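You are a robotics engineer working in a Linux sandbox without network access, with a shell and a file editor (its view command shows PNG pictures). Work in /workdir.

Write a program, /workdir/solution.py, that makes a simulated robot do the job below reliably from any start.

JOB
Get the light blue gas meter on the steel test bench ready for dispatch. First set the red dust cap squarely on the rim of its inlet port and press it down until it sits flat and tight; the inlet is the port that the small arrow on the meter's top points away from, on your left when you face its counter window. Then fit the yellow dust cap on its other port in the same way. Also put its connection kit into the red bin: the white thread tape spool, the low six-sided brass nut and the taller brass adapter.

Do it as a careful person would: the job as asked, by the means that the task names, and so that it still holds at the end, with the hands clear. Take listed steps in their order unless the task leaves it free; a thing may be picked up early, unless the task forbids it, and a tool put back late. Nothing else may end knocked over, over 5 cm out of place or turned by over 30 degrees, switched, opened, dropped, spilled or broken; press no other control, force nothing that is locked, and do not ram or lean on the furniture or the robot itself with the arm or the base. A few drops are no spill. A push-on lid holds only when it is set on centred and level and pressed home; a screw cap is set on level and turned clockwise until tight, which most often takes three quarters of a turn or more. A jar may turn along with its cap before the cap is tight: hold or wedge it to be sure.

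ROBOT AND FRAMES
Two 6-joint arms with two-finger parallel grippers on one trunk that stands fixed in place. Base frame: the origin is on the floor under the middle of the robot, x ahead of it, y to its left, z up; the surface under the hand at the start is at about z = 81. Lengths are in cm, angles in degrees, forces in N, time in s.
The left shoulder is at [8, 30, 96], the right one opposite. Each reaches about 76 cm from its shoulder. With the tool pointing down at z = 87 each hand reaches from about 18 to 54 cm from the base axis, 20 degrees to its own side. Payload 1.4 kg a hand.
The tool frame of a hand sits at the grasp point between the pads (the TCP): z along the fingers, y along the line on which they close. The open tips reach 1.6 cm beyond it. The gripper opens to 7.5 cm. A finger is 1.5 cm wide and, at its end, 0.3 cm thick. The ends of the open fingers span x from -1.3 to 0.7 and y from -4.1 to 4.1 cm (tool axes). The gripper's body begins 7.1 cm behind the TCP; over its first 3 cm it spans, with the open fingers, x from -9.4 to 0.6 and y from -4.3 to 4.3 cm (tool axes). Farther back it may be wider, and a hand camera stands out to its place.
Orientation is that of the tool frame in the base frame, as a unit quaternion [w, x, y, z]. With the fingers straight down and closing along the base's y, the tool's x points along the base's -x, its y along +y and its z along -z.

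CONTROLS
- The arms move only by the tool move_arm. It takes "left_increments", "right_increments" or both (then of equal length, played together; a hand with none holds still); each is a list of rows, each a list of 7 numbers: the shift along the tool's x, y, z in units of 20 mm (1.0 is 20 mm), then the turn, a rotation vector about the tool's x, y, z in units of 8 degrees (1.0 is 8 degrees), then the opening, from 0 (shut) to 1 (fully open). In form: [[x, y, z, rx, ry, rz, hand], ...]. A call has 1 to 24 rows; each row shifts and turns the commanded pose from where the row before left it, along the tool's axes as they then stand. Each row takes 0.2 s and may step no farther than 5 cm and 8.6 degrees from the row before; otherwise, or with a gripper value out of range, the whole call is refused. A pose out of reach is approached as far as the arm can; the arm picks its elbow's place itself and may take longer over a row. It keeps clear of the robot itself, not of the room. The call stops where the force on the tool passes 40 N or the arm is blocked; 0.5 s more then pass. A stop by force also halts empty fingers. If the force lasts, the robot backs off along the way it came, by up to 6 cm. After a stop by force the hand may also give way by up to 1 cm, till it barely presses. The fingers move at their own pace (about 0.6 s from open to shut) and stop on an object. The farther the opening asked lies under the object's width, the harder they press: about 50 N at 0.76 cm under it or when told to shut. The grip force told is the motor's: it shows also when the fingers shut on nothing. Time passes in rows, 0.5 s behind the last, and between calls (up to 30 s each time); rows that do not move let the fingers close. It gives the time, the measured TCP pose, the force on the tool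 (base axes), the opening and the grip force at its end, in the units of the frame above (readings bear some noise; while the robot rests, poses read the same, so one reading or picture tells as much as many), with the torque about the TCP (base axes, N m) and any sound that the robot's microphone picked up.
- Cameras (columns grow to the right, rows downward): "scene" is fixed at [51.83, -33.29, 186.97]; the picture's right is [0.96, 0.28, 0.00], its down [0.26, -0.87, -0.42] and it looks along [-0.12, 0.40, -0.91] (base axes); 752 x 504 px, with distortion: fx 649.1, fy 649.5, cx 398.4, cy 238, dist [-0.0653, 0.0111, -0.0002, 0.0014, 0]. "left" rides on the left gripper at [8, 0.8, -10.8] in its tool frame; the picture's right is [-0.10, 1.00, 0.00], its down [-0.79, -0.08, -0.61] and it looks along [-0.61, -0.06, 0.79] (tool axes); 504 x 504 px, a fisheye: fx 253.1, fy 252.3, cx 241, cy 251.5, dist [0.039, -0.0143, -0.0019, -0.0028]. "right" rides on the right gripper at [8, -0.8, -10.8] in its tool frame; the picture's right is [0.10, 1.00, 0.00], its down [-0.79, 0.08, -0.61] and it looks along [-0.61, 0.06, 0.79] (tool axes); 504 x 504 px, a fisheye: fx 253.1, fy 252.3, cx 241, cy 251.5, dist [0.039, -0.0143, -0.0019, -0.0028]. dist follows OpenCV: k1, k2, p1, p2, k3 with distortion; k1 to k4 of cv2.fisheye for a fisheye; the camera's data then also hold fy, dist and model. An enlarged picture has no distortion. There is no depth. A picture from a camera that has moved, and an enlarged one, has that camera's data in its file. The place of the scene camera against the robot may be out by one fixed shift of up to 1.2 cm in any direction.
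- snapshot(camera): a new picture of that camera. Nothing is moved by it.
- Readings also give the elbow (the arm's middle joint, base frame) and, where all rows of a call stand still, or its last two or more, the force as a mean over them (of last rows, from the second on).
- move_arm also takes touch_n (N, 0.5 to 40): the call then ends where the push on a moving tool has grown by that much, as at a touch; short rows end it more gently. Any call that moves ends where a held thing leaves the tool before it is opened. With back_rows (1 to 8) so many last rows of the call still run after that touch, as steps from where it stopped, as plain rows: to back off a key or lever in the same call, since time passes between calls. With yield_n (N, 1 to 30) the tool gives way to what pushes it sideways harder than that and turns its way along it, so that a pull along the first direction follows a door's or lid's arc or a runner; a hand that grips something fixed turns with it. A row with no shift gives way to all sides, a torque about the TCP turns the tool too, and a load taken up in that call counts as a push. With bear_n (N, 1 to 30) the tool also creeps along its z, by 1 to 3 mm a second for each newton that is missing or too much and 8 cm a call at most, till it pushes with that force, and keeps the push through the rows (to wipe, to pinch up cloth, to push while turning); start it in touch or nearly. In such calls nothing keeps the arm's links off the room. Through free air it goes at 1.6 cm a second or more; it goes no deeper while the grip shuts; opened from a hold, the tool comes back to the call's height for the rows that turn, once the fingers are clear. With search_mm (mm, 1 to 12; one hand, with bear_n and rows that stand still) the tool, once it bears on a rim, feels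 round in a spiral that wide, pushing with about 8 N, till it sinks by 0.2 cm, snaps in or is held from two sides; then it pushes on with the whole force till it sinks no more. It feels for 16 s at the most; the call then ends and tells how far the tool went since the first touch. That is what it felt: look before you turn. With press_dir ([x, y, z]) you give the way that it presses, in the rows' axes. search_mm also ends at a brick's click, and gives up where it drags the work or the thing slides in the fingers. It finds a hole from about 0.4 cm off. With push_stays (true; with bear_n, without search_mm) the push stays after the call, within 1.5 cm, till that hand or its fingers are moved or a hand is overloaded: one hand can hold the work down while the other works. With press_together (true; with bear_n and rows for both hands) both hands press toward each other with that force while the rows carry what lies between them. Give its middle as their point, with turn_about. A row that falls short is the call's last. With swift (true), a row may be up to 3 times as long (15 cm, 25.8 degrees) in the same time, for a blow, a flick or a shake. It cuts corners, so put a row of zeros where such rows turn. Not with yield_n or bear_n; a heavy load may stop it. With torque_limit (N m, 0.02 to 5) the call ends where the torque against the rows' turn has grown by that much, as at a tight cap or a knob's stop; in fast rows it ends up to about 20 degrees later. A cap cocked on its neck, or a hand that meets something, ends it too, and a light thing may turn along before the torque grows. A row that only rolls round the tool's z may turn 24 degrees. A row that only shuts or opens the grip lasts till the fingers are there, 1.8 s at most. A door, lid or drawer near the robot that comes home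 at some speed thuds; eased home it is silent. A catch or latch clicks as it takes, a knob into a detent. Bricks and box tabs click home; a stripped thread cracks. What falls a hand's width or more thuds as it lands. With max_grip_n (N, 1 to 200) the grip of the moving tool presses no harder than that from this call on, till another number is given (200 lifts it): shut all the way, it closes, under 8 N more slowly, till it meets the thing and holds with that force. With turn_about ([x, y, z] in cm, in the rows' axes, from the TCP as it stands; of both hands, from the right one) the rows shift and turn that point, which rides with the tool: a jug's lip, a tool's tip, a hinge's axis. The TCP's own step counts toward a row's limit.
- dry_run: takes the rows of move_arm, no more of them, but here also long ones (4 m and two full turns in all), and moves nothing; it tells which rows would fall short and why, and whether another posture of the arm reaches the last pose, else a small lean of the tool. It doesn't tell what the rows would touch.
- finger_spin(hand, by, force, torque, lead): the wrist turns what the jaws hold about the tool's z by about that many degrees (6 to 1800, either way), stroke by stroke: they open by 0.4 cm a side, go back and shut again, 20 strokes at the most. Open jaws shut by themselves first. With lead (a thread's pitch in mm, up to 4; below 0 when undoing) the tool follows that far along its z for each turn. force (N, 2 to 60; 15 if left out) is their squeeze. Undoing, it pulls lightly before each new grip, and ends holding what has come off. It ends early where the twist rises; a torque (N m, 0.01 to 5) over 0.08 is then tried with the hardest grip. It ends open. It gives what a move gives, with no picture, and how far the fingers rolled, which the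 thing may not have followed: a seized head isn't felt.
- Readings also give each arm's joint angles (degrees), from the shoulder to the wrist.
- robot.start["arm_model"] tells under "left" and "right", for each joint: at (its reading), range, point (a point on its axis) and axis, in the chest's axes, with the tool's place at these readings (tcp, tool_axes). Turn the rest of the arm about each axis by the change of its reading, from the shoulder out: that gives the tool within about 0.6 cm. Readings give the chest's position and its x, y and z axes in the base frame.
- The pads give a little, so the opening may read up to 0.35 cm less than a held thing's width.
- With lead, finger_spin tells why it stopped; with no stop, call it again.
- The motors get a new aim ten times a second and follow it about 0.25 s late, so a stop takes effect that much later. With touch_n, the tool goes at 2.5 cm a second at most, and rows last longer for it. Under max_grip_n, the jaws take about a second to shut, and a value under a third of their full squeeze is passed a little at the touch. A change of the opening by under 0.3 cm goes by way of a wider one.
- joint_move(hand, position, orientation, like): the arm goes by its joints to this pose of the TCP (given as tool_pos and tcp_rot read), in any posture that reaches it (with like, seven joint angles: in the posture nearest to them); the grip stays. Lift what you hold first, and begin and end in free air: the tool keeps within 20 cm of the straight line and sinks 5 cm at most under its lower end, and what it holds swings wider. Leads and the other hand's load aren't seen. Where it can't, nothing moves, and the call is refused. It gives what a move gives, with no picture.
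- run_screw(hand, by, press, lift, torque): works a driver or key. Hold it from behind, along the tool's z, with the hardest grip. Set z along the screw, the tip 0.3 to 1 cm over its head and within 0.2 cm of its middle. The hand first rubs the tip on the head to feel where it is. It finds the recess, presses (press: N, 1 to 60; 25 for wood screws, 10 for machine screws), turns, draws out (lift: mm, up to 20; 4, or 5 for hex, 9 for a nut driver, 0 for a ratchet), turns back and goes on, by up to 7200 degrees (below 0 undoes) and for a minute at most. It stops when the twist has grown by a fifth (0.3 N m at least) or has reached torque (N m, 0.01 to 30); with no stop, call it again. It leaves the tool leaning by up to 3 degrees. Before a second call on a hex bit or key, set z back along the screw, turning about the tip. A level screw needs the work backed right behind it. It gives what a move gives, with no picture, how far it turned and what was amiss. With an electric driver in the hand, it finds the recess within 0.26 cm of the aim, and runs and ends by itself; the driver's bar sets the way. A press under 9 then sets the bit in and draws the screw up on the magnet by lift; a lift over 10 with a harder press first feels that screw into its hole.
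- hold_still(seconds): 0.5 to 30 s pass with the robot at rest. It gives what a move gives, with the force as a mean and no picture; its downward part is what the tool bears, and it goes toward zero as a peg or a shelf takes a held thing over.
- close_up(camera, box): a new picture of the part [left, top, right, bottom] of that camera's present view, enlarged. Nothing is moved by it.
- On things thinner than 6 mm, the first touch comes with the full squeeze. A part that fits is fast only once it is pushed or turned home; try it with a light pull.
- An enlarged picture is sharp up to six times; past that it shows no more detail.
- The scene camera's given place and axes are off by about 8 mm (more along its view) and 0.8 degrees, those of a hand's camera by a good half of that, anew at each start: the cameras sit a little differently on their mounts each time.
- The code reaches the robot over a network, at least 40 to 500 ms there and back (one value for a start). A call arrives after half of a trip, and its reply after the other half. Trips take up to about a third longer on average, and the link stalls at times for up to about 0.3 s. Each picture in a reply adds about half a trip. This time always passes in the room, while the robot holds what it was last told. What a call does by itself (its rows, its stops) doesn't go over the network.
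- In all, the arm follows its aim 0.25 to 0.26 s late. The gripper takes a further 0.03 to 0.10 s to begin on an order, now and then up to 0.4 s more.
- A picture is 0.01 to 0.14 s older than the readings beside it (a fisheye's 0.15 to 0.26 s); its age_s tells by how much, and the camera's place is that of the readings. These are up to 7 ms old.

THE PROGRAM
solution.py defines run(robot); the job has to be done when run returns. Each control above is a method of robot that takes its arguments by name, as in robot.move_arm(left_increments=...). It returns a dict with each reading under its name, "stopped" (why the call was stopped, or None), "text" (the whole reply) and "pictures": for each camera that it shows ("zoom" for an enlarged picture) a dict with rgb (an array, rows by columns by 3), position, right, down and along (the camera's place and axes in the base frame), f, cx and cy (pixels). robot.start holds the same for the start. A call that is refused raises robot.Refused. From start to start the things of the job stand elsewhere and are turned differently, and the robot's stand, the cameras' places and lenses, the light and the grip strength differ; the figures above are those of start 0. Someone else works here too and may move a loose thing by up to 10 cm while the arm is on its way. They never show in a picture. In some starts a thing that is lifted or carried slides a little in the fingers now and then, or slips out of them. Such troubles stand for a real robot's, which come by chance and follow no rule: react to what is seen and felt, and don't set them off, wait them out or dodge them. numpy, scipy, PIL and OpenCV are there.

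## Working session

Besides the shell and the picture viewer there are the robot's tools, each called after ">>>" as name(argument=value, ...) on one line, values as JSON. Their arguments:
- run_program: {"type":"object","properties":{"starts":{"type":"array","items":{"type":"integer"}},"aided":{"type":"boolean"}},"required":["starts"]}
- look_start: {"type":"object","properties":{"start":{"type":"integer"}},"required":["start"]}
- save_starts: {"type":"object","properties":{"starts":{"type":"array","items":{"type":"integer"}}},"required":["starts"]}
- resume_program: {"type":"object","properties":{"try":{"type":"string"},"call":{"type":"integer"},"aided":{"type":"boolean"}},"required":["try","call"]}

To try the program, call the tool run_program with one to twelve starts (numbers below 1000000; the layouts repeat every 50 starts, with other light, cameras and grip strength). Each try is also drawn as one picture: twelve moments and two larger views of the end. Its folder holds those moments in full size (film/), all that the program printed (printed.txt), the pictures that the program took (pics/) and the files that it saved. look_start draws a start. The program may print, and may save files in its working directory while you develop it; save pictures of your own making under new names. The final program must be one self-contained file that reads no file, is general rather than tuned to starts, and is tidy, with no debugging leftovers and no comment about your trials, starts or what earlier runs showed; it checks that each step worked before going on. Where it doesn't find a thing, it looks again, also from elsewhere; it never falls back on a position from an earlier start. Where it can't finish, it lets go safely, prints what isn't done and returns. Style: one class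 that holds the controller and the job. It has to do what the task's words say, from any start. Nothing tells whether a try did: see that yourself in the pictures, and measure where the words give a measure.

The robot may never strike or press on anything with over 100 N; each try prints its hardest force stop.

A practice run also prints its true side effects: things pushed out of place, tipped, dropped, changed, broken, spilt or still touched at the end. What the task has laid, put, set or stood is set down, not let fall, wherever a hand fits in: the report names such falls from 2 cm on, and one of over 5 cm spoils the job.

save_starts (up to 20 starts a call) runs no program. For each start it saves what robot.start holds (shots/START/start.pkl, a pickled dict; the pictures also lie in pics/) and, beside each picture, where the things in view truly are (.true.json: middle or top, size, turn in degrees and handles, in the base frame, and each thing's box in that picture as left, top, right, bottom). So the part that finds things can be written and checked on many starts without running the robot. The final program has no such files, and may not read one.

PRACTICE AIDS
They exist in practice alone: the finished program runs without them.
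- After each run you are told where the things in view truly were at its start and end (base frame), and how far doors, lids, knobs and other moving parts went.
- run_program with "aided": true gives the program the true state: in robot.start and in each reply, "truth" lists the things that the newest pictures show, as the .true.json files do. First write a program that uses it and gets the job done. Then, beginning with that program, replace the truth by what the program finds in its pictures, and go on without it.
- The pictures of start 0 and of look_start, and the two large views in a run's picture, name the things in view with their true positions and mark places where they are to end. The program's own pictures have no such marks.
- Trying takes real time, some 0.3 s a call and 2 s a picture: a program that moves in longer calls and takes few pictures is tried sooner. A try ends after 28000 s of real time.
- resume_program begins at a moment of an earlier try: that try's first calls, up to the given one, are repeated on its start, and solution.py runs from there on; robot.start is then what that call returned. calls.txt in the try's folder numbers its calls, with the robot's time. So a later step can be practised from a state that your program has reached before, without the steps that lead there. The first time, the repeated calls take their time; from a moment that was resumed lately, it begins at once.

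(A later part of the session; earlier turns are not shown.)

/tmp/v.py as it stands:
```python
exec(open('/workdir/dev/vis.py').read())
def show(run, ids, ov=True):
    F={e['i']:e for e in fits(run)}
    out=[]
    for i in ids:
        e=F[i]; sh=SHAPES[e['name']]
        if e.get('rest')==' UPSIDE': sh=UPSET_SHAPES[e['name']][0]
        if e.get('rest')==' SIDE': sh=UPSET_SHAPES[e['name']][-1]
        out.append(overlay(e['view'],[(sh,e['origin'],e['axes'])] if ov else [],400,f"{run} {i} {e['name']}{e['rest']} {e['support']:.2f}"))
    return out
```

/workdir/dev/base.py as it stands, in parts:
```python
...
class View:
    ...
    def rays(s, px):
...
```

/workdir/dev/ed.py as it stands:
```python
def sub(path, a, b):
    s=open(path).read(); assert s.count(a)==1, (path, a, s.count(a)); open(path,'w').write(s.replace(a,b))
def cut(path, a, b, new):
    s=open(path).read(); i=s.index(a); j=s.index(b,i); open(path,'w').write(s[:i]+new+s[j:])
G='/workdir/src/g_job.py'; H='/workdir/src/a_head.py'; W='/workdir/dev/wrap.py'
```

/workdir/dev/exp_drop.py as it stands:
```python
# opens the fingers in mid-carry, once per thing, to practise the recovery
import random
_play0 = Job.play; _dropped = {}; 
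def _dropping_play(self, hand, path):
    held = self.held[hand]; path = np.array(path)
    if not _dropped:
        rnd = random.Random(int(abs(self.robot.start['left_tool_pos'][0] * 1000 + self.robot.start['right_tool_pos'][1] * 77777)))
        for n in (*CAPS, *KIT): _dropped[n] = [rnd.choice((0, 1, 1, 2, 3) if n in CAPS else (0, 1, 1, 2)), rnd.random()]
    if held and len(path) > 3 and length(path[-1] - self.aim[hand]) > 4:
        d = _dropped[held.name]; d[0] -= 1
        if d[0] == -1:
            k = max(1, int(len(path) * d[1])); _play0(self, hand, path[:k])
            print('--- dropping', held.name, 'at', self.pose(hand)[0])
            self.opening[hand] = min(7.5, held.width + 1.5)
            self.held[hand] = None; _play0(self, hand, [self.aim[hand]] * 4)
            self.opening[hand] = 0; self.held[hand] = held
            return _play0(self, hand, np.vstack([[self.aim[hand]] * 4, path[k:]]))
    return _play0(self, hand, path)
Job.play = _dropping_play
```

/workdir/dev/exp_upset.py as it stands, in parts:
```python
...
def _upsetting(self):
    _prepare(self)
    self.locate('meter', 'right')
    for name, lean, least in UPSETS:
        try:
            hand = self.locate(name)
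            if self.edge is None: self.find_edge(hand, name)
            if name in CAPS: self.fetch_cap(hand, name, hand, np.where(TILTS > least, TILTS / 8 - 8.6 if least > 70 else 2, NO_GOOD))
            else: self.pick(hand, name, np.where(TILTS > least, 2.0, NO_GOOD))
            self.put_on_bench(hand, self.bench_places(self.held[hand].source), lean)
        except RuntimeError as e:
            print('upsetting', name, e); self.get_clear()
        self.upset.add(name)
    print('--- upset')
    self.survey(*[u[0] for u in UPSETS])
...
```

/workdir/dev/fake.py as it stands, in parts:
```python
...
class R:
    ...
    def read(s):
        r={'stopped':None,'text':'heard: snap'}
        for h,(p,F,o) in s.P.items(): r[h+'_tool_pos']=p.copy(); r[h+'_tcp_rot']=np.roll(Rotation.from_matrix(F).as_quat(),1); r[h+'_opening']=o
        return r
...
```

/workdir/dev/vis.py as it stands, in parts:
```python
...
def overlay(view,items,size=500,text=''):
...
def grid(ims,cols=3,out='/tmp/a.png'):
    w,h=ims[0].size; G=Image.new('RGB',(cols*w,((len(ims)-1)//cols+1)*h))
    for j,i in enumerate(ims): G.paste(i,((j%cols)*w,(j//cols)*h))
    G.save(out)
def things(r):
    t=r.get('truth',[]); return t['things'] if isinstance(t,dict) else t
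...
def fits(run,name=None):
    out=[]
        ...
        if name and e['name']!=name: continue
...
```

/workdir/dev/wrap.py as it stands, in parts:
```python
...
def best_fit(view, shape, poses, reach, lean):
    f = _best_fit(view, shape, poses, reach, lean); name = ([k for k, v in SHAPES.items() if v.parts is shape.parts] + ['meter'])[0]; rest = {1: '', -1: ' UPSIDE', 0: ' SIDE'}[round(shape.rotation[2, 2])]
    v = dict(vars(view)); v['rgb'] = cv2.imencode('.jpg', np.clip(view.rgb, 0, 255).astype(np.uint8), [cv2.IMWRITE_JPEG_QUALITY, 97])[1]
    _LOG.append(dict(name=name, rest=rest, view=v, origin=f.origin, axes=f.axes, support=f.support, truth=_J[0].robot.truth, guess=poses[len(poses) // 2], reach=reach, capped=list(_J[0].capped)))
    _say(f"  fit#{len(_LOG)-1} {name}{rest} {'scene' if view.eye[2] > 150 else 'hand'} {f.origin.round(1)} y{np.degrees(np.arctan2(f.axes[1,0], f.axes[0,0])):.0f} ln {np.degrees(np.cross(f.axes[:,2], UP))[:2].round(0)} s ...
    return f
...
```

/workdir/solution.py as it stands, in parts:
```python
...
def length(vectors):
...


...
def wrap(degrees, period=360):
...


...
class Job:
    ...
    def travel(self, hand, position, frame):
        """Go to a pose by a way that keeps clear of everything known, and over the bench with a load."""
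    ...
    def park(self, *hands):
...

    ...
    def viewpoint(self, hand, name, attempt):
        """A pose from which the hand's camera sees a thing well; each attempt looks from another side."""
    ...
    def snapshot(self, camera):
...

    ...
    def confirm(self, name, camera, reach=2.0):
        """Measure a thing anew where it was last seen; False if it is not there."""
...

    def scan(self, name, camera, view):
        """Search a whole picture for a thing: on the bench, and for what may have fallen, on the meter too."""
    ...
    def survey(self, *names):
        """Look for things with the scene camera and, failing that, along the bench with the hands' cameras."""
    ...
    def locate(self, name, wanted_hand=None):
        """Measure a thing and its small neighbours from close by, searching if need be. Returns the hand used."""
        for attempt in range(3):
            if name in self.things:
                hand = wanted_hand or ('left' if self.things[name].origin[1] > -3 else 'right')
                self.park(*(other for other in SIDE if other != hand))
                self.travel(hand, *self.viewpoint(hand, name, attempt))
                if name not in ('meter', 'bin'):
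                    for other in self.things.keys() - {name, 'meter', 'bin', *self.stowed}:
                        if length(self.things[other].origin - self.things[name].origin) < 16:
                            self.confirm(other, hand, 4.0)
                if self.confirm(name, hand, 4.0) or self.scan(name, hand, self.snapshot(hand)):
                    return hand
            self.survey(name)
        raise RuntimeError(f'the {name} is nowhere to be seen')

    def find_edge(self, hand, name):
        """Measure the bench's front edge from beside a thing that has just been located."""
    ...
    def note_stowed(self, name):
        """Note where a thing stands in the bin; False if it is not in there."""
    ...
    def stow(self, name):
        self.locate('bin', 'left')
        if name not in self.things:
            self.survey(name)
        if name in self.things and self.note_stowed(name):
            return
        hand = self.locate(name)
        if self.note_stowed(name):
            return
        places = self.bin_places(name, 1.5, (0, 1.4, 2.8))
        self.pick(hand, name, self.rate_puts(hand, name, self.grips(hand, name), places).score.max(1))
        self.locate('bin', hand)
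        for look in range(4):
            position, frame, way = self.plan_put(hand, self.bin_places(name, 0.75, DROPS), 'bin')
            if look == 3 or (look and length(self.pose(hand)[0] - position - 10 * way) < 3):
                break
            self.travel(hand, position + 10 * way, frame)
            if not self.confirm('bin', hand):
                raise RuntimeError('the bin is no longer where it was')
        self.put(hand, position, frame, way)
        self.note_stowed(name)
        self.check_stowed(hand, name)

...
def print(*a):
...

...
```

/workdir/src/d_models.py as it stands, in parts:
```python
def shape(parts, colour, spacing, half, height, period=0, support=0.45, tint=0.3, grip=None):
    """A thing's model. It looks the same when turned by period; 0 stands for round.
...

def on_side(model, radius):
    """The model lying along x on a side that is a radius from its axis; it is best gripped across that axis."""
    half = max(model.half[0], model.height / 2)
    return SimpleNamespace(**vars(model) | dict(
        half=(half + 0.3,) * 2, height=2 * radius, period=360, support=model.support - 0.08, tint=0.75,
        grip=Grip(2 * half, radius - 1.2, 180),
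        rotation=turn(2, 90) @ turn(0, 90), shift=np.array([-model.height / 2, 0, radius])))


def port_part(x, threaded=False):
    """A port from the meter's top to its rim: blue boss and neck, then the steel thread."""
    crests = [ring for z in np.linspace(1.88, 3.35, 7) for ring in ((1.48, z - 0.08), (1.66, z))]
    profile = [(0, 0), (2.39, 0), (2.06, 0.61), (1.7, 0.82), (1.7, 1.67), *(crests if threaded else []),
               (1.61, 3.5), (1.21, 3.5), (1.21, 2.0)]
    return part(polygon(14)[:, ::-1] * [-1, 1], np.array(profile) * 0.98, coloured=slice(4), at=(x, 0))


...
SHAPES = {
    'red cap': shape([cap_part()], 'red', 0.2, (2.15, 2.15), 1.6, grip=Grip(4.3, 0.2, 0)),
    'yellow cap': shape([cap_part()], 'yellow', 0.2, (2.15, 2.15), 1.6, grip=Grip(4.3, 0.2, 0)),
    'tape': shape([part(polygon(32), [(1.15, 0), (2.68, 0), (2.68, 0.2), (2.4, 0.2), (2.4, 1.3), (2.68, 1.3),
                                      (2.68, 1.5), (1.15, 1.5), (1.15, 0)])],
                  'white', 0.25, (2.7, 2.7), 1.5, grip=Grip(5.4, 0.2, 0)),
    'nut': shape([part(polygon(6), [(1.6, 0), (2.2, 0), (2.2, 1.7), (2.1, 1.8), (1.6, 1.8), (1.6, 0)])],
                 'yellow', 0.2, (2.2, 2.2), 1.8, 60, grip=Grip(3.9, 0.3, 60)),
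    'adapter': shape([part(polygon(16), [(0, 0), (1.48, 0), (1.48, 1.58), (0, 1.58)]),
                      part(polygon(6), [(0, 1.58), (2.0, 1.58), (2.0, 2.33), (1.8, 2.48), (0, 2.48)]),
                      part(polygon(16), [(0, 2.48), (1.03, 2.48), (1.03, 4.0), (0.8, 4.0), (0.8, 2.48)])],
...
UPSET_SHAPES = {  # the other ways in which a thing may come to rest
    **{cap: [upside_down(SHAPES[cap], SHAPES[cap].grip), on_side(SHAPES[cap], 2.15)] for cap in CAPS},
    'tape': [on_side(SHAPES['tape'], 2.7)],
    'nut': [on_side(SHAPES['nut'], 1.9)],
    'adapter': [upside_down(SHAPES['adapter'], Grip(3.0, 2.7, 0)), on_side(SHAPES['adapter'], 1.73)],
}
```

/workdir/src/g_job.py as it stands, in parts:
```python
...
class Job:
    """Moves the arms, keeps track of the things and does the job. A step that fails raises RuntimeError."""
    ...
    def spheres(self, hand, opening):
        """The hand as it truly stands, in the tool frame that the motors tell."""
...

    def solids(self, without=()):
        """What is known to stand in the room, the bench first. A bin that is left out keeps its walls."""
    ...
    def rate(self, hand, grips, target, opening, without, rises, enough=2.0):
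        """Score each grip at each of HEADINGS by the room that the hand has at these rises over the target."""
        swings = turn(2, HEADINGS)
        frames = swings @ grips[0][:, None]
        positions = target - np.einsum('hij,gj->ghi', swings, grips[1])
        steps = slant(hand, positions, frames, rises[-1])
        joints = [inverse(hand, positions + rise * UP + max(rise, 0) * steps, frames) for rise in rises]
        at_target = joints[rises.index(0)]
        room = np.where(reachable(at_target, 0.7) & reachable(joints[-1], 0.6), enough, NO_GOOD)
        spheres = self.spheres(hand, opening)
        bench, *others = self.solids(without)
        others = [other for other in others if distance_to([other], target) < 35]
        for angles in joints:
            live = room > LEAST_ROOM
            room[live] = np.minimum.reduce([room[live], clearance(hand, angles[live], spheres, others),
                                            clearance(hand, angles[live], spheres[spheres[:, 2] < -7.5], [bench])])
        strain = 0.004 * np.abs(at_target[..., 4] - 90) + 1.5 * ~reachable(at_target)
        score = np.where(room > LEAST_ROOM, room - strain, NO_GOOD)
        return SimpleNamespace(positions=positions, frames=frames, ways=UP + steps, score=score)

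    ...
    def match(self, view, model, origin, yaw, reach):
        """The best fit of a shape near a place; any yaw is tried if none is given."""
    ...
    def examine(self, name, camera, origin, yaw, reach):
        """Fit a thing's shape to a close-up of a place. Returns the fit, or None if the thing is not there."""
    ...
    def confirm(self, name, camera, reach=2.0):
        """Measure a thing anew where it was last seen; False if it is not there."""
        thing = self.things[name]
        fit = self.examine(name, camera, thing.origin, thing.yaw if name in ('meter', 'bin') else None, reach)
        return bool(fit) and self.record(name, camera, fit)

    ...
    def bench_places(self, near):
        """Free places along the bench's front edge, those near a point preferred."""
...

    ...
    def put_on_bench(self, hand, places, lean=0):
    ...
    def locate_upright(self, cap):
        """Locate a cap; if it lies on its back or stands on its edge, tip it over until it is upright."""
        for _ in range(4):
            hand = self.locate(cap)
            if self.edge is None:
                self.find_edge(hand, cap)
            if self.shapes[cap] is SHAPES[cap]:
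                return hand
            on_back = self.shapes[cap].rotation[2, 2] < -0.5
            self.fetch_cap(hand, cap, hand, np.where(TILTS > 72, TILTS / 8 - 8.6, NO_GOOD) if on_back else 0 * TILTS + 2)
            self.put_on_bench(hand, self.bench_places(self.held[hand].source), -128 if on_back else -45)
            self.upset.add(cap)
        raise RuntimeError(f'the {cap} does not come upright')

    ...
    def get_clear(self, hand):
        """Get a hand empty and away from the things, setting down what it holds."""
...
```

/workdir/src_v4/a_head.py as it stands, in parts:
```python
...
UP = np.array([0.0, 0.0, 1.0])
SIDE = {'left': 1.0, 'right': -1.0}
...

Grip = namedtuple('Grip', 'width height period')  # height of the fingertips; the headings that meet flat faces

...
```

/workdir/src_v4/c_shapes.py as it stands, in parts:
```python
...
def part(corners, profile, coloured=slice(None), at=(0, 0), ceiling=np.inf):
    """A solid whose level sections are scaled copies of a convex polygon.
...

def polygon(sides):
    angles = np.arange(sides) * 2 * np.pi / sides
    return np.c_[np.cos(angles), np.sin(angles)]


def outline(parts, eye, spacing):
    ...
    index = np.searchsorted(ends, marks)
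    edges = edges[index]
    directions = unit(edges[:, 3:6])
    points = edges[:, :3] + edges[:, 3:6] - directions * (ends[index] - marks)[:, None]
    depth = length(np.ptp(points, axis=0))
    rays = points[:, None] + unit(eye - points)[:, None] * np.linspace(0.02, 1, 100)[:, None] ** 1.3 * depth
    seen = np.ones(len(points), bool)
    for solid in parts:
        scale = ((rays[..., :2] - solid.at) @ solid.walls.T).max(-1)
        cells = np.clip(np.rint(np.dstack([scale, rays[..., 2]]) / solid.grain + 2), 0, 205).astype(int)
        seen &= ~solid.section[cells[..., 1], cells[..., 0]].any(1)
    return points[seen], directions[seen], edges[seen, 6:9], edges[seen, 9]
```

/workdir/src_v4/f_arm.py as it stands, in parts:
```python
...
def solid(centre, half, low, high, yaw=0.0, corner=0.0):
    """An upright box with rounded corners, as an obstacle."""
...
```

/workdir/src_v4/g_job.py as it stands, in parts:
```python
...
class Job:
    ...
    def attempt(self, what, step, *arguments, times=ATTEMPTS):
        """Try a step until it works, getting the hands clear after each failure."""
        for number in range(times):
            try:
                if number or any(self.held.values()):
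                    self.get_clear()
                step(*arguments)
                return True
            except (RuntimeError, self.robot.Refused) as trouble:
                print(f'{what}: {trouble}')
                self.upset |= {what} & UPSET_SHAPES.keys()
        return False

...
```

```bash
cd /workdir; grep -vE "skew|in sight|arrow|lip |fit#" runs/027_start0/log.txt | grep -B14 "^upsetting" | cut -c1-170; echo; awk '/stow nut/{c++} c>=1' runs/027_start7/log.txt | grep -E "nut|travel|^[a-z]" | grep -vE "best|== locate bin" | head -44 | cut -c1-130
```

```text
[87 165] == pick right red cap
[87 165]   best red cap score 1.63 [ 47.99 -40.03  82.56] [0. 0. 1.]
[89 174] travel r at [ 48.2 -39.9  91.6] tilt 80 hd 25 op 6.89
[90 174]   best red cap score 1.57 [ 48.   -39.96  82.47] [0. 0. 1.]
[92 178]   creep 2 r at [ 48.  -40.   85.4] tilt 80 hd 25 op 6.89 miss [-0.04 -0.03 -0.06] lead [-0.4 -0.8 -0.7  0.3 -0.4 -0.2]
[94 181]   creep 2 r at [ 48.1 -39.9  82.6] tilt 80 hd 25 op 6.89 miss [0.06 0.06 0.12] lead [-0.   1.  -0.5 -0.5 -0.6  0.3]
[95 182] fingers r at [ 48.1 -39.9  82.6] tilt 80 hd 25 op 4.19
[96 185]   creep 1 r at [ 48.1 -39.8  88.6] tilt 80 hd 25 op 4.19 miss [0.05 0.04 0.02] lead [-0.1 -0.6 -0.3  1.1 -0.7  0. ]
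[96 185]   best bench score 0.72 [ 45.09 -42.62  83.85] [0. 0. 1.]
[98 195] travel r at [ 45.  -42.6  93. ] tilt 47 hd 84 op 4.19
[98 195] == put right
[98 195]   creep 0 r at [ 45.  -42.6  93. ] tilt 47 hd 84 op 4.19 miss [-0.14 -0.03  0.13] lead [ 0.2  0.3  0.2 -0.5  0.6 -0.8]
[99 197]   creep 1 r at [ 45.1 -42.6  86.9] tilt 48 hd 85 op 4.19 miss [0.04 0.02 0.05] lead [ 0.1  0.6  0.2 -0.2  0.6 -0.4]
[102 201]   creep 3 r at [ 45.3 -42.8  85.6] tilt 50 hd 85 op 4.19 miss [ 0.19 -0.13  2.1 ] lead [-0.3  4.9  1.5 -4.  -2.6  0.4]
upsetting red cap something is in the way of the red cap

[357 778] == stow nut
[358 782] travel l at [ 57.6  11.6 103.9] tilt 35 hd -19 op 5.78
[359 782] == locate nut
[360 790] travel l at [50.4 34.7 96.1] tilt 25 hd 6 op 5.78
[361 790]   fit#163 nut SIDE hand [53.1 47.4 81. ] y-54 ln [-2. -2.] sup 0.47 err [-1.2 11.5  1. ] ty-175 tt90
[361 790]   fit#164 nut SIDE hand [53.  47.3 81.1] y-54 ln [-3. -2.] sup 0.47 err [-1.3 11.4  1.1] ty-175 tt90
[362 790]   fit#165 nut hand [55.3 36.1 80.6] y31 ln [-0. -0.] sup 0.26 err [1.  0.2 0.6] ty-175 tt90
[362 790]   fit#166 nut SIDE hand [55.3 35.9 79.5] y-87 ln [-0.  3.] sup 0.88 err [ 1.   0.  -0.5] ty-175 tt90
[362 790] == pick left nut
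[363 825] travel l at [55.3 35.5 88.4] tilt 42 hd 80 op 6.97
[364 825]   fit#167 nut SIDE hand [53.6 35.3 82.5] y171 ln [-3.  2.] sup 0.26 err [-0.7 -0.6  2.5] ty-175 tt90
nut: the nut is no longer where it was
[366 833] == stow nut
[367 837] travel l at [56.8 12.5 99.1] tilt 26 hd -18 op 7.5
[368 837] == locate nut
[369 844] travel l at [51.7 34.9 94.7] tilt 24 hd 6 op 7.5
[370 844]   fit#177 nut SIDE hand [55.1 48.8 78.9] y137 ln [-0. -1.] sup 0.35 err [ 0.8 12.9 -1.1] ty-175 tt90
[370 844]   fit#178 nut SIDE hand [56.1 50.  77.7] y130 ln [-5. -4.] sup 0.44 err [ 1.8 14.1 -2.3] ty-175 tt90
[371 844]   fit#179 nut hand [55.3 36.  80.6] y36 ln [-1. -0.] sup 0.26 err [1.  0.1 0.6] ty-175 tt90
[371 844]   fit#180 nut SIDE hand [55.2 35.9 79.6] y-88 ln [-0.  2.] sup 0.87 err [ 0.9 -0.  -0.4] ty-175 tt90
[371 844] == pick left nut
[372 881] travel l at [55.1 35.2 88.4] tilt 42 hd 80 op 7.0
[373 881]   fit#181 nut SIDE hand [53.6 35.8 82.4] y174 ln [0. 1.] sup 0.35 err [-0.7 -0.1  2.4] ty-175 tt90
[373 881]   fit#182 nut SIDE hand [53.4 35.  83.1] y180 ln [1. 4.] sup 0.51 err [-0.9 -0.9  3.1] ty-175 tt90
nut: the nut is no longer where it was
[375 896] == stow nut
[376 900] travel l at [57.3 11.3 99.8] tilt 33 hd -19 op 7.46
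[377 900] == locate nut
[378 906] travel l at [51.6 34.7 95.7] tilt 25 hd 7 op 7.46
[379 906]   fit#195 nut SIDE hand [54.2 48.4 79.8] y-52 ln [-3. -1.] sup 0.38 err [-0.1 12.5 -0.2] ty-175 tt90
[379 906]   fit#196 nut SIDE hand [55.4 49.5 78.5] y-53 ln [-4. -2.] sup 0.48 err [ 1.1 13.6 -1.5] ty-175 tt90
[380 906]   fit#197 nut hand [55.6 37.  79.9] y3 ln [-0. -0.] sup 0.22 err [ 1.3  1.1 -0.1] ty-175 tt90
[380 906]   fit#198 nut SIDE hand [55.2 36.  79.5] y-87 ln [-0.  2.] sup 0.87 err [ 0.9  0.1 -0.5] ty-175 tt90
[380 906] == pick left nut
[381 942] travel l at [55.3 35.2 88.4] tilt 42 hd 80 op 6.98
[382 942]   fit#199 nut SIDE hand [53.7 36.5 82. ] y-10 ln [ 0. -0.] sup 0.22 err [-0.6  0.6  2. ] ty-175 tt90
nut: the nut is no longer where it was
[384 950] == stow nut
[385 954] travel l at [57.6 11.4 99.9] tilt 33 hd -19 op 7.5
[386 954] == locate nut
[387 961] travel l at [51.6 34.6 96. ] tilt 25 hd 7 op 7.5
[388 961]   fit#209 nut SIDE hand [54.8 48.5 79.6] y136 ln [-0.  0.] sup 0.39 err [ 0.5 12.6 -0.4] ty-175 tt90
[388 961]   fit#210 nut SIDE hand [55.7 49.8 78. ] y134 ln [-6. -3.] sup 0.40 err [ 1.4 13.9 -2. ] ty-175 tt90
[389 961]   fit#211 nut hand [55.6 37.  79.9] y3 ln [-0. -0.] sup 0.23 err [ 1.3  1.1 -0.1] ty-175 tt90
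```

```bash
cd /workdir && cat > /tmp/5.py <<'E'
exec(open('/tmp/v.py').read()); exec(open('/workdir/src/g_job.py').read())
import time,cProfile,pstats
job=SimpleNamespace(shapes=dict(SHAPES))
F={e['i']:e for e in fits('027_start7')}
ad=[i for i,e in F.items() if e['name']=='adapter' and e['rest']==' SIDE' and e['reach']==3.0]
print(ad)
ims=[]
for i,yaw in ((167,-87),(181,-88),(ad[0],29),(ad[-1],29)):
    e=F[i]; v=e['view']; m=UPSET_SHAPES[e['name']][-1]
    ims.append(overlay(v,[(m,e['origin'],e['axes'])],400,'%d %.2f'%(i,e['support'])))
    yaw=yaw if e['name']=='nut' else np.degrees(np.arctan2(*[x for x in F[max(k for k in F if k<i and F[k]['name']=='adapter' and F[k]['rest']==' SIDE' and F[k]['reach']==4.0)]['axes'][1::-1,0]]))
    t=time.time(); f=Job.match(job,v,m,e['guess'][0],yaw,e['reach']); print(i,yaw,'%.2f'%f.support,f.origin,f.tint,'%.1fs'%(time.time()-t))
    ims.append(overlay(v,[(m,f.origin,f.axes)],400,'%d %.2f'%(i,f.support)))
grid(ims[::2]+ims[1::2],4)
p=cProfile.Profile(); p.runcall(Job.match,job,v,m,e['guess'][0],None,e['reach']); pstats.Stats(p).sort_stats('cumtime').print_stats(9)
E
OMP_NUM_THREADS=1 python /tmp/5.py | grep -v "^$" | cut -c1-120
```

```text
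[301, 340, 406, 467, 563]
167 -87 0.30 [54.71 39.85 79.57] 0.8743077 0.9s
181 -88 0.26 [54.61 39.32 79.77] 0.80733055 0.9s
301 -62.03956184598199 0.37 [53.5  47.88 81.22] 0.7442268 2.5s
563 -61.80648052583263 0.40 [53.27 48.3  81.13] 0.8342239 2.5s
         734028 function calls in 8.131 seconds
   Ordered by: cumulative time
   List reduced from 188 to 9 due to restriction <9>
   ncalls  tottime  percall  cumtime  percall filename:lineno(function)
        1    0.001    0.001    8.131    8.131 <string>:310(match)
        2    0.007    0.003    8.125    4.063 <string>:393(best_fit)
        2    2.534    1.267    7.086    3.543 <string>:328(search)
      645    0.042    0.000    4.559    0.007 <string>:302(drawn)
      645    1.684    0.003    4.350    0.007 <string>:188(outline)
    16859    2.724    0.000    2.724    0.000 {method 'reduce' of 'numpy.ufunc' objects}
     2027    0.003    0.000    2.618    0.001 {method 'max' of 'numpy.ndarray' objects}
        6    0.021    0.004    1.033    0.172 <string>:354(refine)
```

View /tmp/a.png

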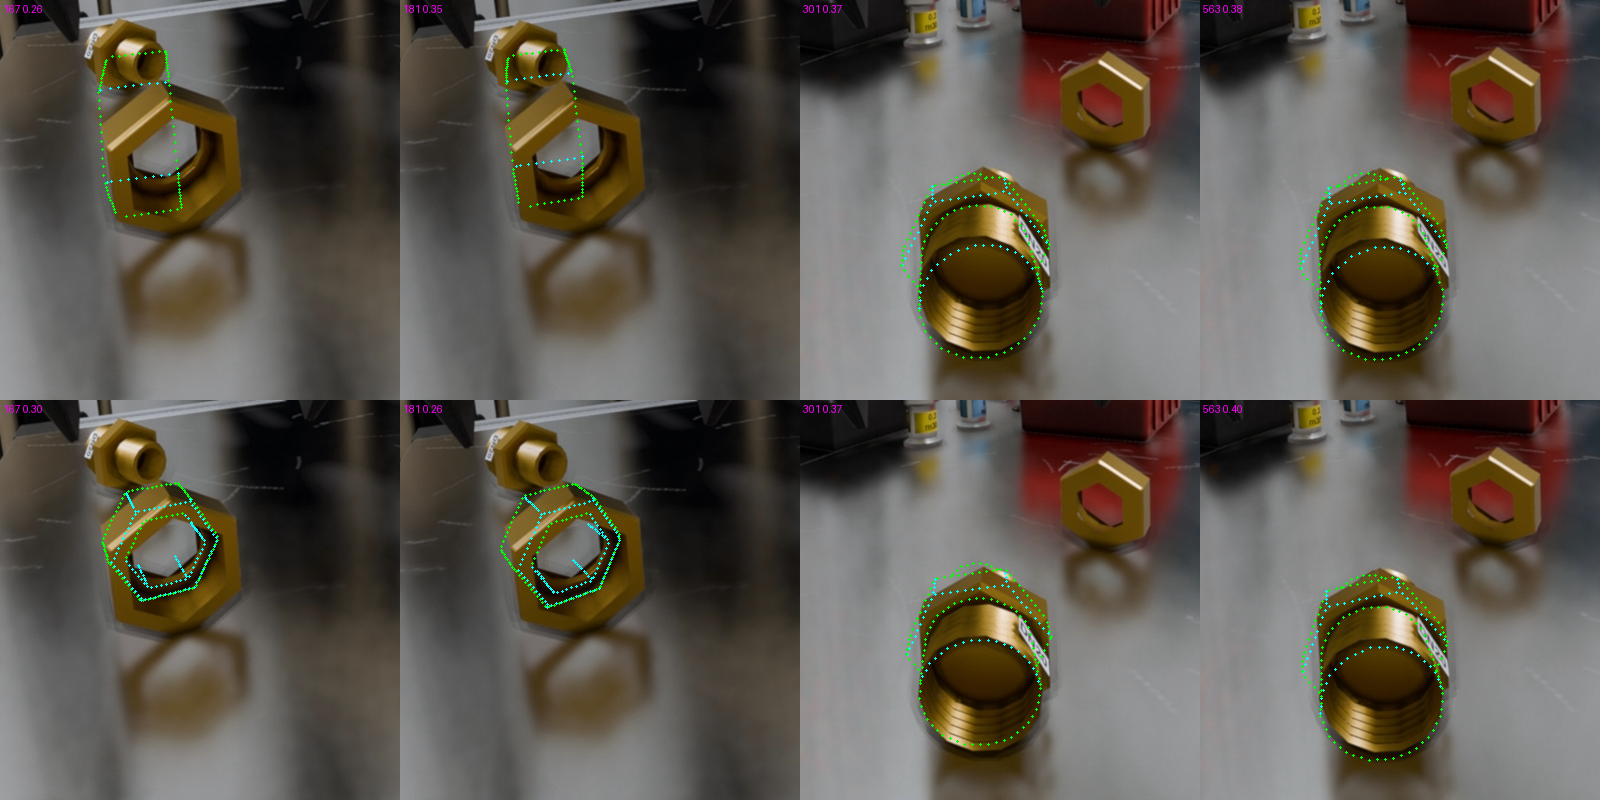

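```bash
cd /workdir && for r in runs/025_* runs/022_*; do awk -v r=$r '/== pick/{n=$NF} /fit#.* nut hand/{y=$0} n=="nut"&&/fingers/{match(y,/ y-?[0-9]+/); a=substr(y,RSTART,RLENGTH); match(y,/ty-?[0-9]+/); print r, a, substr(y,RSTART,RLENGTH), $(NF-5),$(NF-4),$(NF-3),$(NF-2),$NF; n=""}' $r/log.txt; done
```

```text
runs/025_start50  y17 ty-73 tilt 32 hd 20 4.29
runs/025_start51  y53 ty-156 tilt 32 hd -5 4.27
runs/025_start52  y23 ty55 tilt 32 hd -35 4.28
runs/025_start53  y6 ty-84 tilt 30 hd 5 4.28
runs/025_start54  y24 ty-67 tilt 40 hd 25 4.29
runs/025_start55  y19 ty49 tilt 33 hd 20 4.3
runs/025_start56  y29 ty-60 tilt 30 hd -30 4.29
runs/025_start57  y46 ty-163 tilt 35 hd -15 4.31
runs/025_start58  y42 ty12 tilt 35 hd -70 4.28
runs/025_start60  y2 ty-86 tilt 40 hd -0 4.31
runs/025_start66  y11 ty-141 tilt 38 hd 10 4.3
runs/025_start68  y35 ty-176 tilt 37 hd -25 4.3
runs/022_start10  y4 ty-86 tilt 43 hd -0 4.27
runs/022_start15  y45 ty15 tilt 35 hd -15 4.3
runs/022_start16  y11 ty-141 tilt 37 hd 10 4.29
runs/022_start17  y3 ty92 tilt 40 hd -5 4.22
runs/022_start18  y36 ty-176 tilt 35 hd -25 4.3
runs/022_start19  y2 ty-29 tilt 45 hd -40 3.73
runs/022_start9  y26 ty-63 tilt 33 hd 25 4.27
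```

```bash
cd /workdir && cat > /tmp/e.py <<'E'
exec(open('/workdir/dev/ed.py').read())
D='/workdir/src/d_models.py'; F='/workdir/src/e_fit.py'; C='/workdir/src/c_shapes.py'
sub(C,"""def polygon(sides):
    angles = np.arange(sides) * 2 * np.pi / sides
""","""def polygon(sides, start=0):
    angles = np.radians(start + np.arange(sides) * 360 / sides)
""")
sub(C,"""        scale = ((rays[..., :2] - solid.at) @ solid.walls.T).max(-1)
""","""        scale = np.tensordot(solid.walls, rays[..., :2] - solid.at, (1, 2)).max(0)
""")
sub(D,"polygon(14)[:, ::-1] * [-1, 1]","polygon(14, 90)")
sub(D,"'nut': shape([part(polygon(6), ","'nut': shape([part(polygon(6, 30), ")
sub(D,"part(polygon(6), [(0, 1.58)","part(polygon(6, 30), [(0, 1.58)")
sub(D,"[(0, 0), (1.48, 0), (1.48, 1.58), (0, 1.58)]","[(0, 1.5), (1.25, 1.5), (1.25, 0), (1.48, 0), (1.48, 1.58), (0, 1.58)]")
sub(D,"def on_side(model, radius):","def on_side(model, radius, period=360):")
sub(D,"height=2 * radius, period=360,","height=2 * radius, period=period,")
sub(D,"on_side(SHAPES['tape'], 2.7)","on_side(SHAPES['tape'], 2.7, 180)")
sub(D,"on_side(SHAPES['nut'], 1.9)","on_side(SHAPES['nut'], 1.9, 180)")
sub(H,"# height of the fingertips; the headings that meet flat faces","# height of the fingertips; period of the best headings")
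sub(G,"""        fit = self.examine(name, camera, thing.origin, thing.yaw if name in ('meter', 'bin') else None, reach)
""","""        yaw_known = self.shapes[name].period > 60 and name not in self.upset
        fit = self.examine(name, camera, thing.origin, thing.yaw if yaw_known else None, reach)
""")
sub(G,"""        bench, *others = self.solids(without)
""","""        body = spheres[(spheres[:, 2] < -7.5) | (spheres[:, 0] < -4.5)]
        bench, *others = self.solids(without)
""")
sub(G,"spheres[spheres[:, 2] < -7.5], [bench])","body, [bench])")
sub(G,"""            self.put_on_bench(hand, self.bench_places(self.held[hand].source), -128 if on_back else -45)
""","""            places = [(place + UP, merit) for place, merit in self.bench_places(self.held[hand].source)]
            self.put_on_bench(hand, places, -128 if on_back else -45)
""")
sub('/workdir/dev/exp_upset.py',"self.get_clear()","self.get_clear(hand)")
sub('/workdir/dev/exp_upset.py',"self.put_on_bench(hand, self.bench_places(self.held[hand].source), lean)","self.put_on_bench(hand, [(p + UP * (lean < -100), m) for p, m in self.bench_places(self.held[hand].source)], lean)")
E
python /tmp/e.py; cat > /tmp/5.py <<'E'
exec(open('/tmp/v.py').read()); exec(open('/workdir/src/g_job.py').read())
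import time
job=SimpleNamespace(shapes=dict(SHAPES))
ims=[]
for run,ids in (('027_start7',(167,166,301,563)),('026_start7',(96,43,58+1)),('026_start0',(264,))):
  F={e['i']:e for e in fits(run)}
  for i in ids:
    e=F[i]; v=e['view']; m=UPSET_SHAPES[e['name']][-1]
    t=time.time(); f=Job.match(job,v,m,e['guess'][0],None,e['reach']); print(i,e['name'],'%.2f'%f.support,f.origin,f.tint,'%.1fs'%(time.time()-t))
    ims.append(overlay(v,[(m,f.origin,f.axes)],400,'%d %.2f'%(i,f.support)))
grid(ims,4)
E
OMP_NUM_THREADS=1 python /tmp/5.py | grep -v "^$" | cut -c1-120
```

```text
167 nut 0.66 [54.47 35.72 81.23] 0.94332176 1.7s
166 nut 0.93 [54.26 35.86 81.3 ] 0.97284985 2.1s
301 adapter 0.63 [53.26 48.16 81.21] 0.9072794 6.1s
563 adapter 0.48 [52.96 48.62 81.54] 0.86641806 6.2s
96 adapter 0.58 [52.1  48.09 81.73] 0.9239054 3.1s
43 adapter 0.61 [51.73 44.65 81.29] 0.96189773 1.0s
59 nut 0.66 [53.11 32.99 81.36] 0.9263916 0.6s
264 adapter 0.55 [46.16 47.46 80.81] 0.9594004 6.8s
```

View /tmp/a.png

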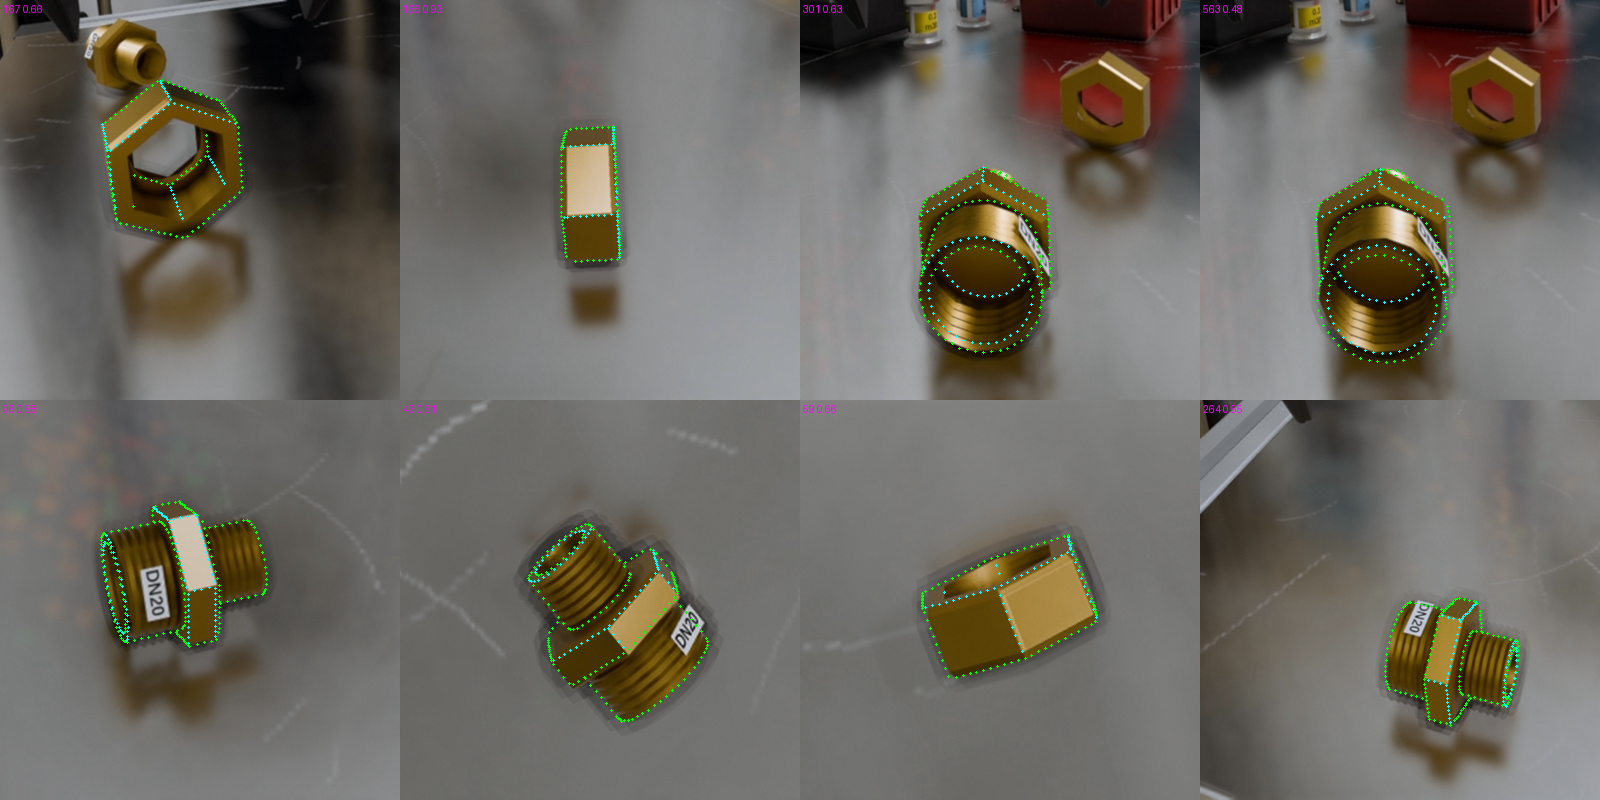

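```bash
cd /workdir && cat > /tmp/e.py <<'E'
exec(open('/workdir/dev/ed.py').read())
D='/workdir/src/d_models.py'
sub(D,"support=model.support - 0.08, tint=0.75,\n        grip=","tint=0.75, grip=")
sub(D,"(1.25, 1.5), (1.25, 0)","(1.3, 1.5), (1.3, 0)")
cut(G,"""        for attempt in range(3):
            if name in self.things:""","        raise RuntimeError(f'the {name} is nowhere",'''        for attempt in range(3):
            if attempt == 1 or name not in self.things:
                self.survey(name)
            if name not in self.things:
                break
            hand = wanted_hand or ('left' if self.things[name].origin[1] > -3 else 'right')
            self.park(*(other for other in SIDE if other != hand))
            self.travel(hand, *self.viewpoint(hand, name, attempt))
            if name not in ('meter', 'bin'):
                for other in self.things.keys() - {name, 'meter', 'bin', *self.stowed}:
                    if length(self.things[other].origin - self.things[name].origin) < 16:
                        self.confirm(other, hand, 4.0)
            if self.confirm(name, hand, 4.0) or self.scan(name, hand, self.snapshot(hand)):
                return hand
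''')
sub(G,"""        if name not in self.things:
            self.survey(name)
        if name in self.things and self.note_stowed(name):
            return
        hand""","""        if name not in self.things:
            self.survey(name)
        if name in self.things and self.note_stowed(name):
            return
        hand""")
sub('/workdir/dev/wrap.py',"v.parts is shape.parts]","v.parts is shape.parts]")
E
python /tmp/e.py; grep -n "tint=0.75" -B3 -A2 src/d_models.py; ./build.sh dev && cat dev/exp_drop.py >> solution.py
```

```text
17-    """The model lying along x on a side that is a radius from its axis; it is best gripped across that axis."""
18-    half = max(model.half[0], model.height / 2)
19-    return SimpleNamespace(**vars(model) | dict(
20:        half=(half + 0.3,) * 2, height=2 * radius, period=period, tint=0.75, grip=Grip(2 * half, radius - 1.2, 180),
21-        rotation=turn(2, 90) @ turn(0, 90), shift=np.array([-model.height / 2, 0, radius])))
22-
1584 solution.py
```

>>> run_program(starts=[1,3,8], aided=true)

```text
start 1: the program ran to its end; ended at 869 s after 333 calls; force stops 0; side effects: none; picture: runs/028_start1/film.png
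truly, at the start (base frame, cm): gas meter middle [58.1, -2.9, 95.0], turned 76.0 degrees; thread tape middle [50.0, 26.2, 81.7], turned 50.0 degrees; flat-cell bin middle [64.0, 27.2, 85.0], turned 0.0 degrees; union nut middle [52.3, 49.8, 81.9], turned -156.0 degrees; brass adapter middle [65.0, 40.3, 83.0], turned -158.0 degrees; dust cap middle [51.0, -32.0, 81.8], turned -90.0 degrees; dust cap middle [53.0, -26.0, 81.8], turned -90.0 degrees; clamp button middle [44.6, 42.5, 76.7], slid to -0.0 (shut 0.0, open 0.4); left flap latch middle [46.4, 36.8, 58.4], slid to 0.0 (shut 0.0, open 2.0); flow nozzle middle [74.0, 31.2, 83.1], turned -70.0 degrees; jack knob middle [74.5, -23.0, 85.2], turned to 1079.3 degrees (shut 0.0, open 1080.0); worn gasket middle [73.5, 21.2, 81.1], turned -90.0 degrees; flow nozzle middle [74.5, 38.2, 83.1], turned -90.0 degrees; blanking cap middle [75.0, -42.0, 81.3], turned -90.0 degrees; pipe clamp middle [74.9, -51.2, 81.7], turned 110.0 degrees
truly, at the end (base frame, cm): gas meter middle [58.1, -2.9, 95.0], turned 76.0 degrees; thread tape middle [66.3, 25.7, 82.1], turned 53.0 degrees; flat-cell bin middle [64.2, 27.2, 85.0], turned 0.0 degrees; union nut middle [66.4, 25.6, 83.8], turned 179.0 degrees; brass adapter middle [67.6, 23.7, 86.5], turned 101.0 degrees; clamp button middle [44.6, 42.5, 76.7], slid to -0.0 (shut 0.0, open 0.4); dust cap middle [51.0, -32.0, 81.8], turned -90.0 degrees
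truly, parts that move: clamp button slides from 0 (shut) to 4 (open) mm: -0 at the start, -0 to -0 on the way, -0 at the end; left flap latch slides from 0 (shut) to 20 (open) mm: 0 at the start, 0 to 0 on the way, 0 at the end; jack knob turns from 0 (shut) to 1080 (open) degrees: 1079.3 at the start, 1079.3 to 1079.3 on the way, 1079.3 at the end; pick-up head turns from 0 (shut) to 50 (open) degrees: 0 at the start, 0 to 0 on the way, 0 at the end; jack plate slides from 0 (shut) to 24 (open) mm: 24 at the start, 24 to 24 on the way, 24 at the end; pipe sealing head slides from 0 (shut) to 9 (open) mm: 3.3 at the start, 3.3 to 3.3 on the way, 3.3 at the end; jack link turns from -10 (shut) to 1 (open) degrees: -0 at the start, -0 to -0 on the way, -0 at the end; jack link turns from -10 (shut) to 1 (open) degrees: -0 at the start, -0 to -0 on the way, -0 at the end
--- dropping red cap at [ 53.72  -8.62 114.9 ]
red cap: the red cap slipped out of the fingers
red cap: there is no room for the hand at the red cap
red cap: there is no room for the hand at the red cap
red cap: there is no room for the hand at the red cap
red cap: there is no room for the hand at the red cap
--- dropping tape at [50.22 26.72 89.2 ]
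tape: the tape slipped out of the fingers
--- dropping nut at [52.03 49.17 82.03]
adapter: the fingers missed the adapter
--- dropping adapter at [57.74 26.96 99.06]
adapter: the adapter slipped out of the fingers
Not done: the red cap is not on the inlet; the yellow cap is not on the outlet

start 3: the program ran to its end; ended at 876 s after 415 calls; force stops 0; side effects: none; picture: runs/028_start3/film.png
truly, at the start (base frame, cm): gas meter middle [51.7, -2.4, 95.0], turned 160.0 degrees; thread tape middle [43.0, 35.6, 81.7], turned 131.0 degrees; flat-cell bin middle [61.9, 25.0, 85.0], turned 0.0 degrees; union nut middle [48.5, 22.3, 81.9], turned -84.0 degrees; brass adapter middle [47.2, 48.7, 83.0], turned -55.0 degrees; dust cap middle [46.0, -27.0, 81.8], turned -90.0 degrees; dust cap middle [48.0, -21.0, 81.8], turned -90.0 degrees; clamp button middle [39.6, 47.5, 76.7], slid to -0.0 (shut 0.0, open 0.4); blanking cap middle [70.0, -37.0, 81.3], turned -90.0 degrees; jack knob middle [69.5, -18.0, 85.2], turned to 1079.3 degrees (shut 0.0, open 1080.0); left flap latch middle [41.4, 41.8, 58.4], slid to 0.0 (shut 0.0, open 2.0); flow nozzle middle [71.9, 29.0, 83.1], turned -70.0 degrees; flow nozzle middle [72.4, 36.0, 83.1], turned -90.0 degrees; pipe clamp middle [69.9, -46.2, 81.7], turned 110.0 degrees; worn gasket middle [71.4, 19.0, 81.1], turned -90.0 degrees; jack link middle [82.0, -24.6, 86.2], turned to -0.0 degrees (shut -10.0, open 1.0)
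truly, at the end (base frame, cm): gas meter middle [51.7, -2.4, 95.0], turned 160.0 degrees; thread tape middle [63.4, 23.6, 82.1], turned 114.0 degrees; flat-cell bin middle [61.9, 25.0, 85.0], turned 0.0 degrees; union nut middle [63.1, 23.5, 83.8], turned -58.0 degrees; brass adapter middle [60.4, 28.3, 83.4], turned -74.0 degrees; clamp button middle [39.6, 47.5, 76.7], slid to -0.0 (shut 0.0, open 0.4); left flap latch middle [41.4, 41.8, 58.4], slid to 0.0 (shut 0.0, open 2.0)
truly, parts that move: clamp button slides from 0 (shut) to 4 (open) mm: -0 at the start, -0 to -0 on the way, -0 at the end; jack knob turns from 0 (shut) to 1080 (open) degrees: 1079.3 at the start, 1079.3 to 1079.3 on the way, 1079.3 at the end; left flap latch slides from 0 (shut) to 20 (open) mm: 0 at the start, 0 to 0 on the way, 0 at the end; jack link turns from -10 (shut) to 1 (open) degrees: -0 at the start, -0 to -0 on the way, -0 at the end; right flap latch slides from 0 (shut) to 20 (open) mm: 0 at the start, 0 to 0 on the way, 0 at the end; jack plate slides from 0 (shut) to 24 (open) mm: 24 at the start, 24 to 24 on the way, 24 at the end; pipe sealing head slides from 0 (shut) to 9 (open) mm: 3.3 at the start, 3.3 to 3.3 on the way, 3.3 at the end; pick-up head turns from 0 (shut) to 50 (open) degrees: 0 at the start, 0 to 0 on the way, 0 at the end
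--- dropping red cap at [ 46.83 -21.94  85.42]
red cap: the red cap slipped out of the fingers
--- dropping yellow cap at [ 49.78 -22.05 102.56]
yellow cap: the yellow cap slipped out of the fingers
--- dropping tape at [48.75 31.86 93.19]
tape: the tape slipped out of the fingers
--- dropping nut at [48.18 23.21 89.99]
nut: the nut slipped out of the fingers
--- dropping adapter at [46.58 48.31 88.23]
adapter: the adapter slipped out of the fingers
The meter is capped and its kit is in the bin.

start 8: the program ran to its end; ended at 2453 s after 783 calls; force stops 0; side effects: none; picture: runs/028_start8/film.png
truly, at the start (base frame, cm): gas meter middle [49.5, -13.4, 95.0], turned 92.0 degrees; thread tape middle [45.7, 16.9, 81.7], turned 159.0 degrees; flat-cell bin middle [59.0, 9.7, 85.0], turned 0.0 degrees; union nut middle [58.7, 22.7, 81.9], turned 12.0 degrees; brass adapter middle [55.1, 36.1, 83.0], turned 163.0 degrees; clamp button middle [39.6, 37.5, 76.7], slid to -0.0 (shut 0.0, open 0.4); dust cap middle [46.0, -37.0, 81.8], turned -90.0 degrees; dust cap middle [48.0, -31.0, 81.8], turned -90.0 degrees; left flap latch middle [41.4, 31.8, 58.4], slid to 0.0 (shut 0.0, open 2.0); flow nozzle middle [69.5, 20.7, 83.1], turned -90.0 degrees; flow nozzle middle [69.0, 13.7, 83.1], turned -70.0 degrees; jack knob middle [69.5, -28.0, 85.2], turned to 1079.3 degrees (shut 0.0, open 1080.0); worn gasket middle [68.5, 3.7, 81.1], turned -90.0 degrees; clamp ram middle [79.0, 41.5, 94.5], slid to 0.0 (shut -0.1, open 3.4); gasket middle [70.0, -16.3, 81.1], turned -90.0 degrees; blanking cap middle [70.0, -47.0, 81.3], turned -90.0 degrees
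truly, at the end (base frame, cm): gas meter middle [49.5, -13.4, 95.0], turned 92.0 degrees; thread tape middle [60.9, 7.8, 82.1], turned 174.0 degrees; flat-cell bin middle [58.9, 9.7, 85.0], turned 0.0 degrees; union nut middle [55.7, 14.0, 83.3], turned -69.0 degrees; brass adapter middle [53.7, 16.6, 91.0], turned 141.0 degrees; clamp button middle [39.6, 37.5, 76.7], slid to -0.0 (shut 0.0, open 0.4); dust cap middle [48.2, -19.9, 108.6], turned -141.0 degrees
truly, parts that move: clamp button slides from 0 (shut) to 4 (open) mm: -0 at the start, -0 to -0 on the way, -0 at the end; left flap latch slides from 0 (shut) to 20 (open) mm: 0 at the start, 0 to 0 on the way, 0 at the end; jack knob turns from 0 (shut) to 1080 (open) degrees: 1079.3 at the start, 1079.3 to 1079.3 on the way, 1079.3 at the end; clamp ram slides from -1 (shut) to 34 (open) mm: 0 at the start, 0 to 0 on the way, 0 at the end; pipe sealing head slides from 0 (shut) to 9 (open) mm: 3.3 at the start, 3.3 to 3.3 on the way, 3.3 at the end; jack plate slides from 0 (shut) to 24 (open) mm: 24 at the start, 24 to 24 on the way, 24 at the end; jack link turns from -10 (shut) to 1 (open) degrees: -0 at the start, -0 to -0 on the way, -0 at the end; jack link turns from -10 (shut) to 1 (open) degrees: -0 at the start, -0 to -0 on the way, -0 at the end
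--- dropping red cap at [ 49.26 -31.93  89.92]
red cap: the red cap slipped out of the fingers
--- dropping yellow cap at [ 42.34 -14.21 117.19]
yellow cap: the yellow cap slipped out of the fingers
--- dropping tape at [45.65 16.32 91.73]
tape: the tape slipped out of the fingers
--- dropping nut at [53.38 12.15 99.07]
nut: the nut slipped out of the fingers
nut: the nut is nowhere to be seen
nut: the nut is nowhere to be seen
nut: the nut is nowhere to be seen
nut: the nut is nowhere to be seen
--- dropping adapter at [53.4  16.02 99.63]
adapter: the adapter slipped out of the fingers
adapter: the adapter is nowhere to be seen
adapter: the adapter is nowhere to be seen
adapter: the adapter is nowhere to be seen
adapter: the adapter is nowhere to be seen
Not done: the nut is not in the bin; the adapter is not in the bin
```

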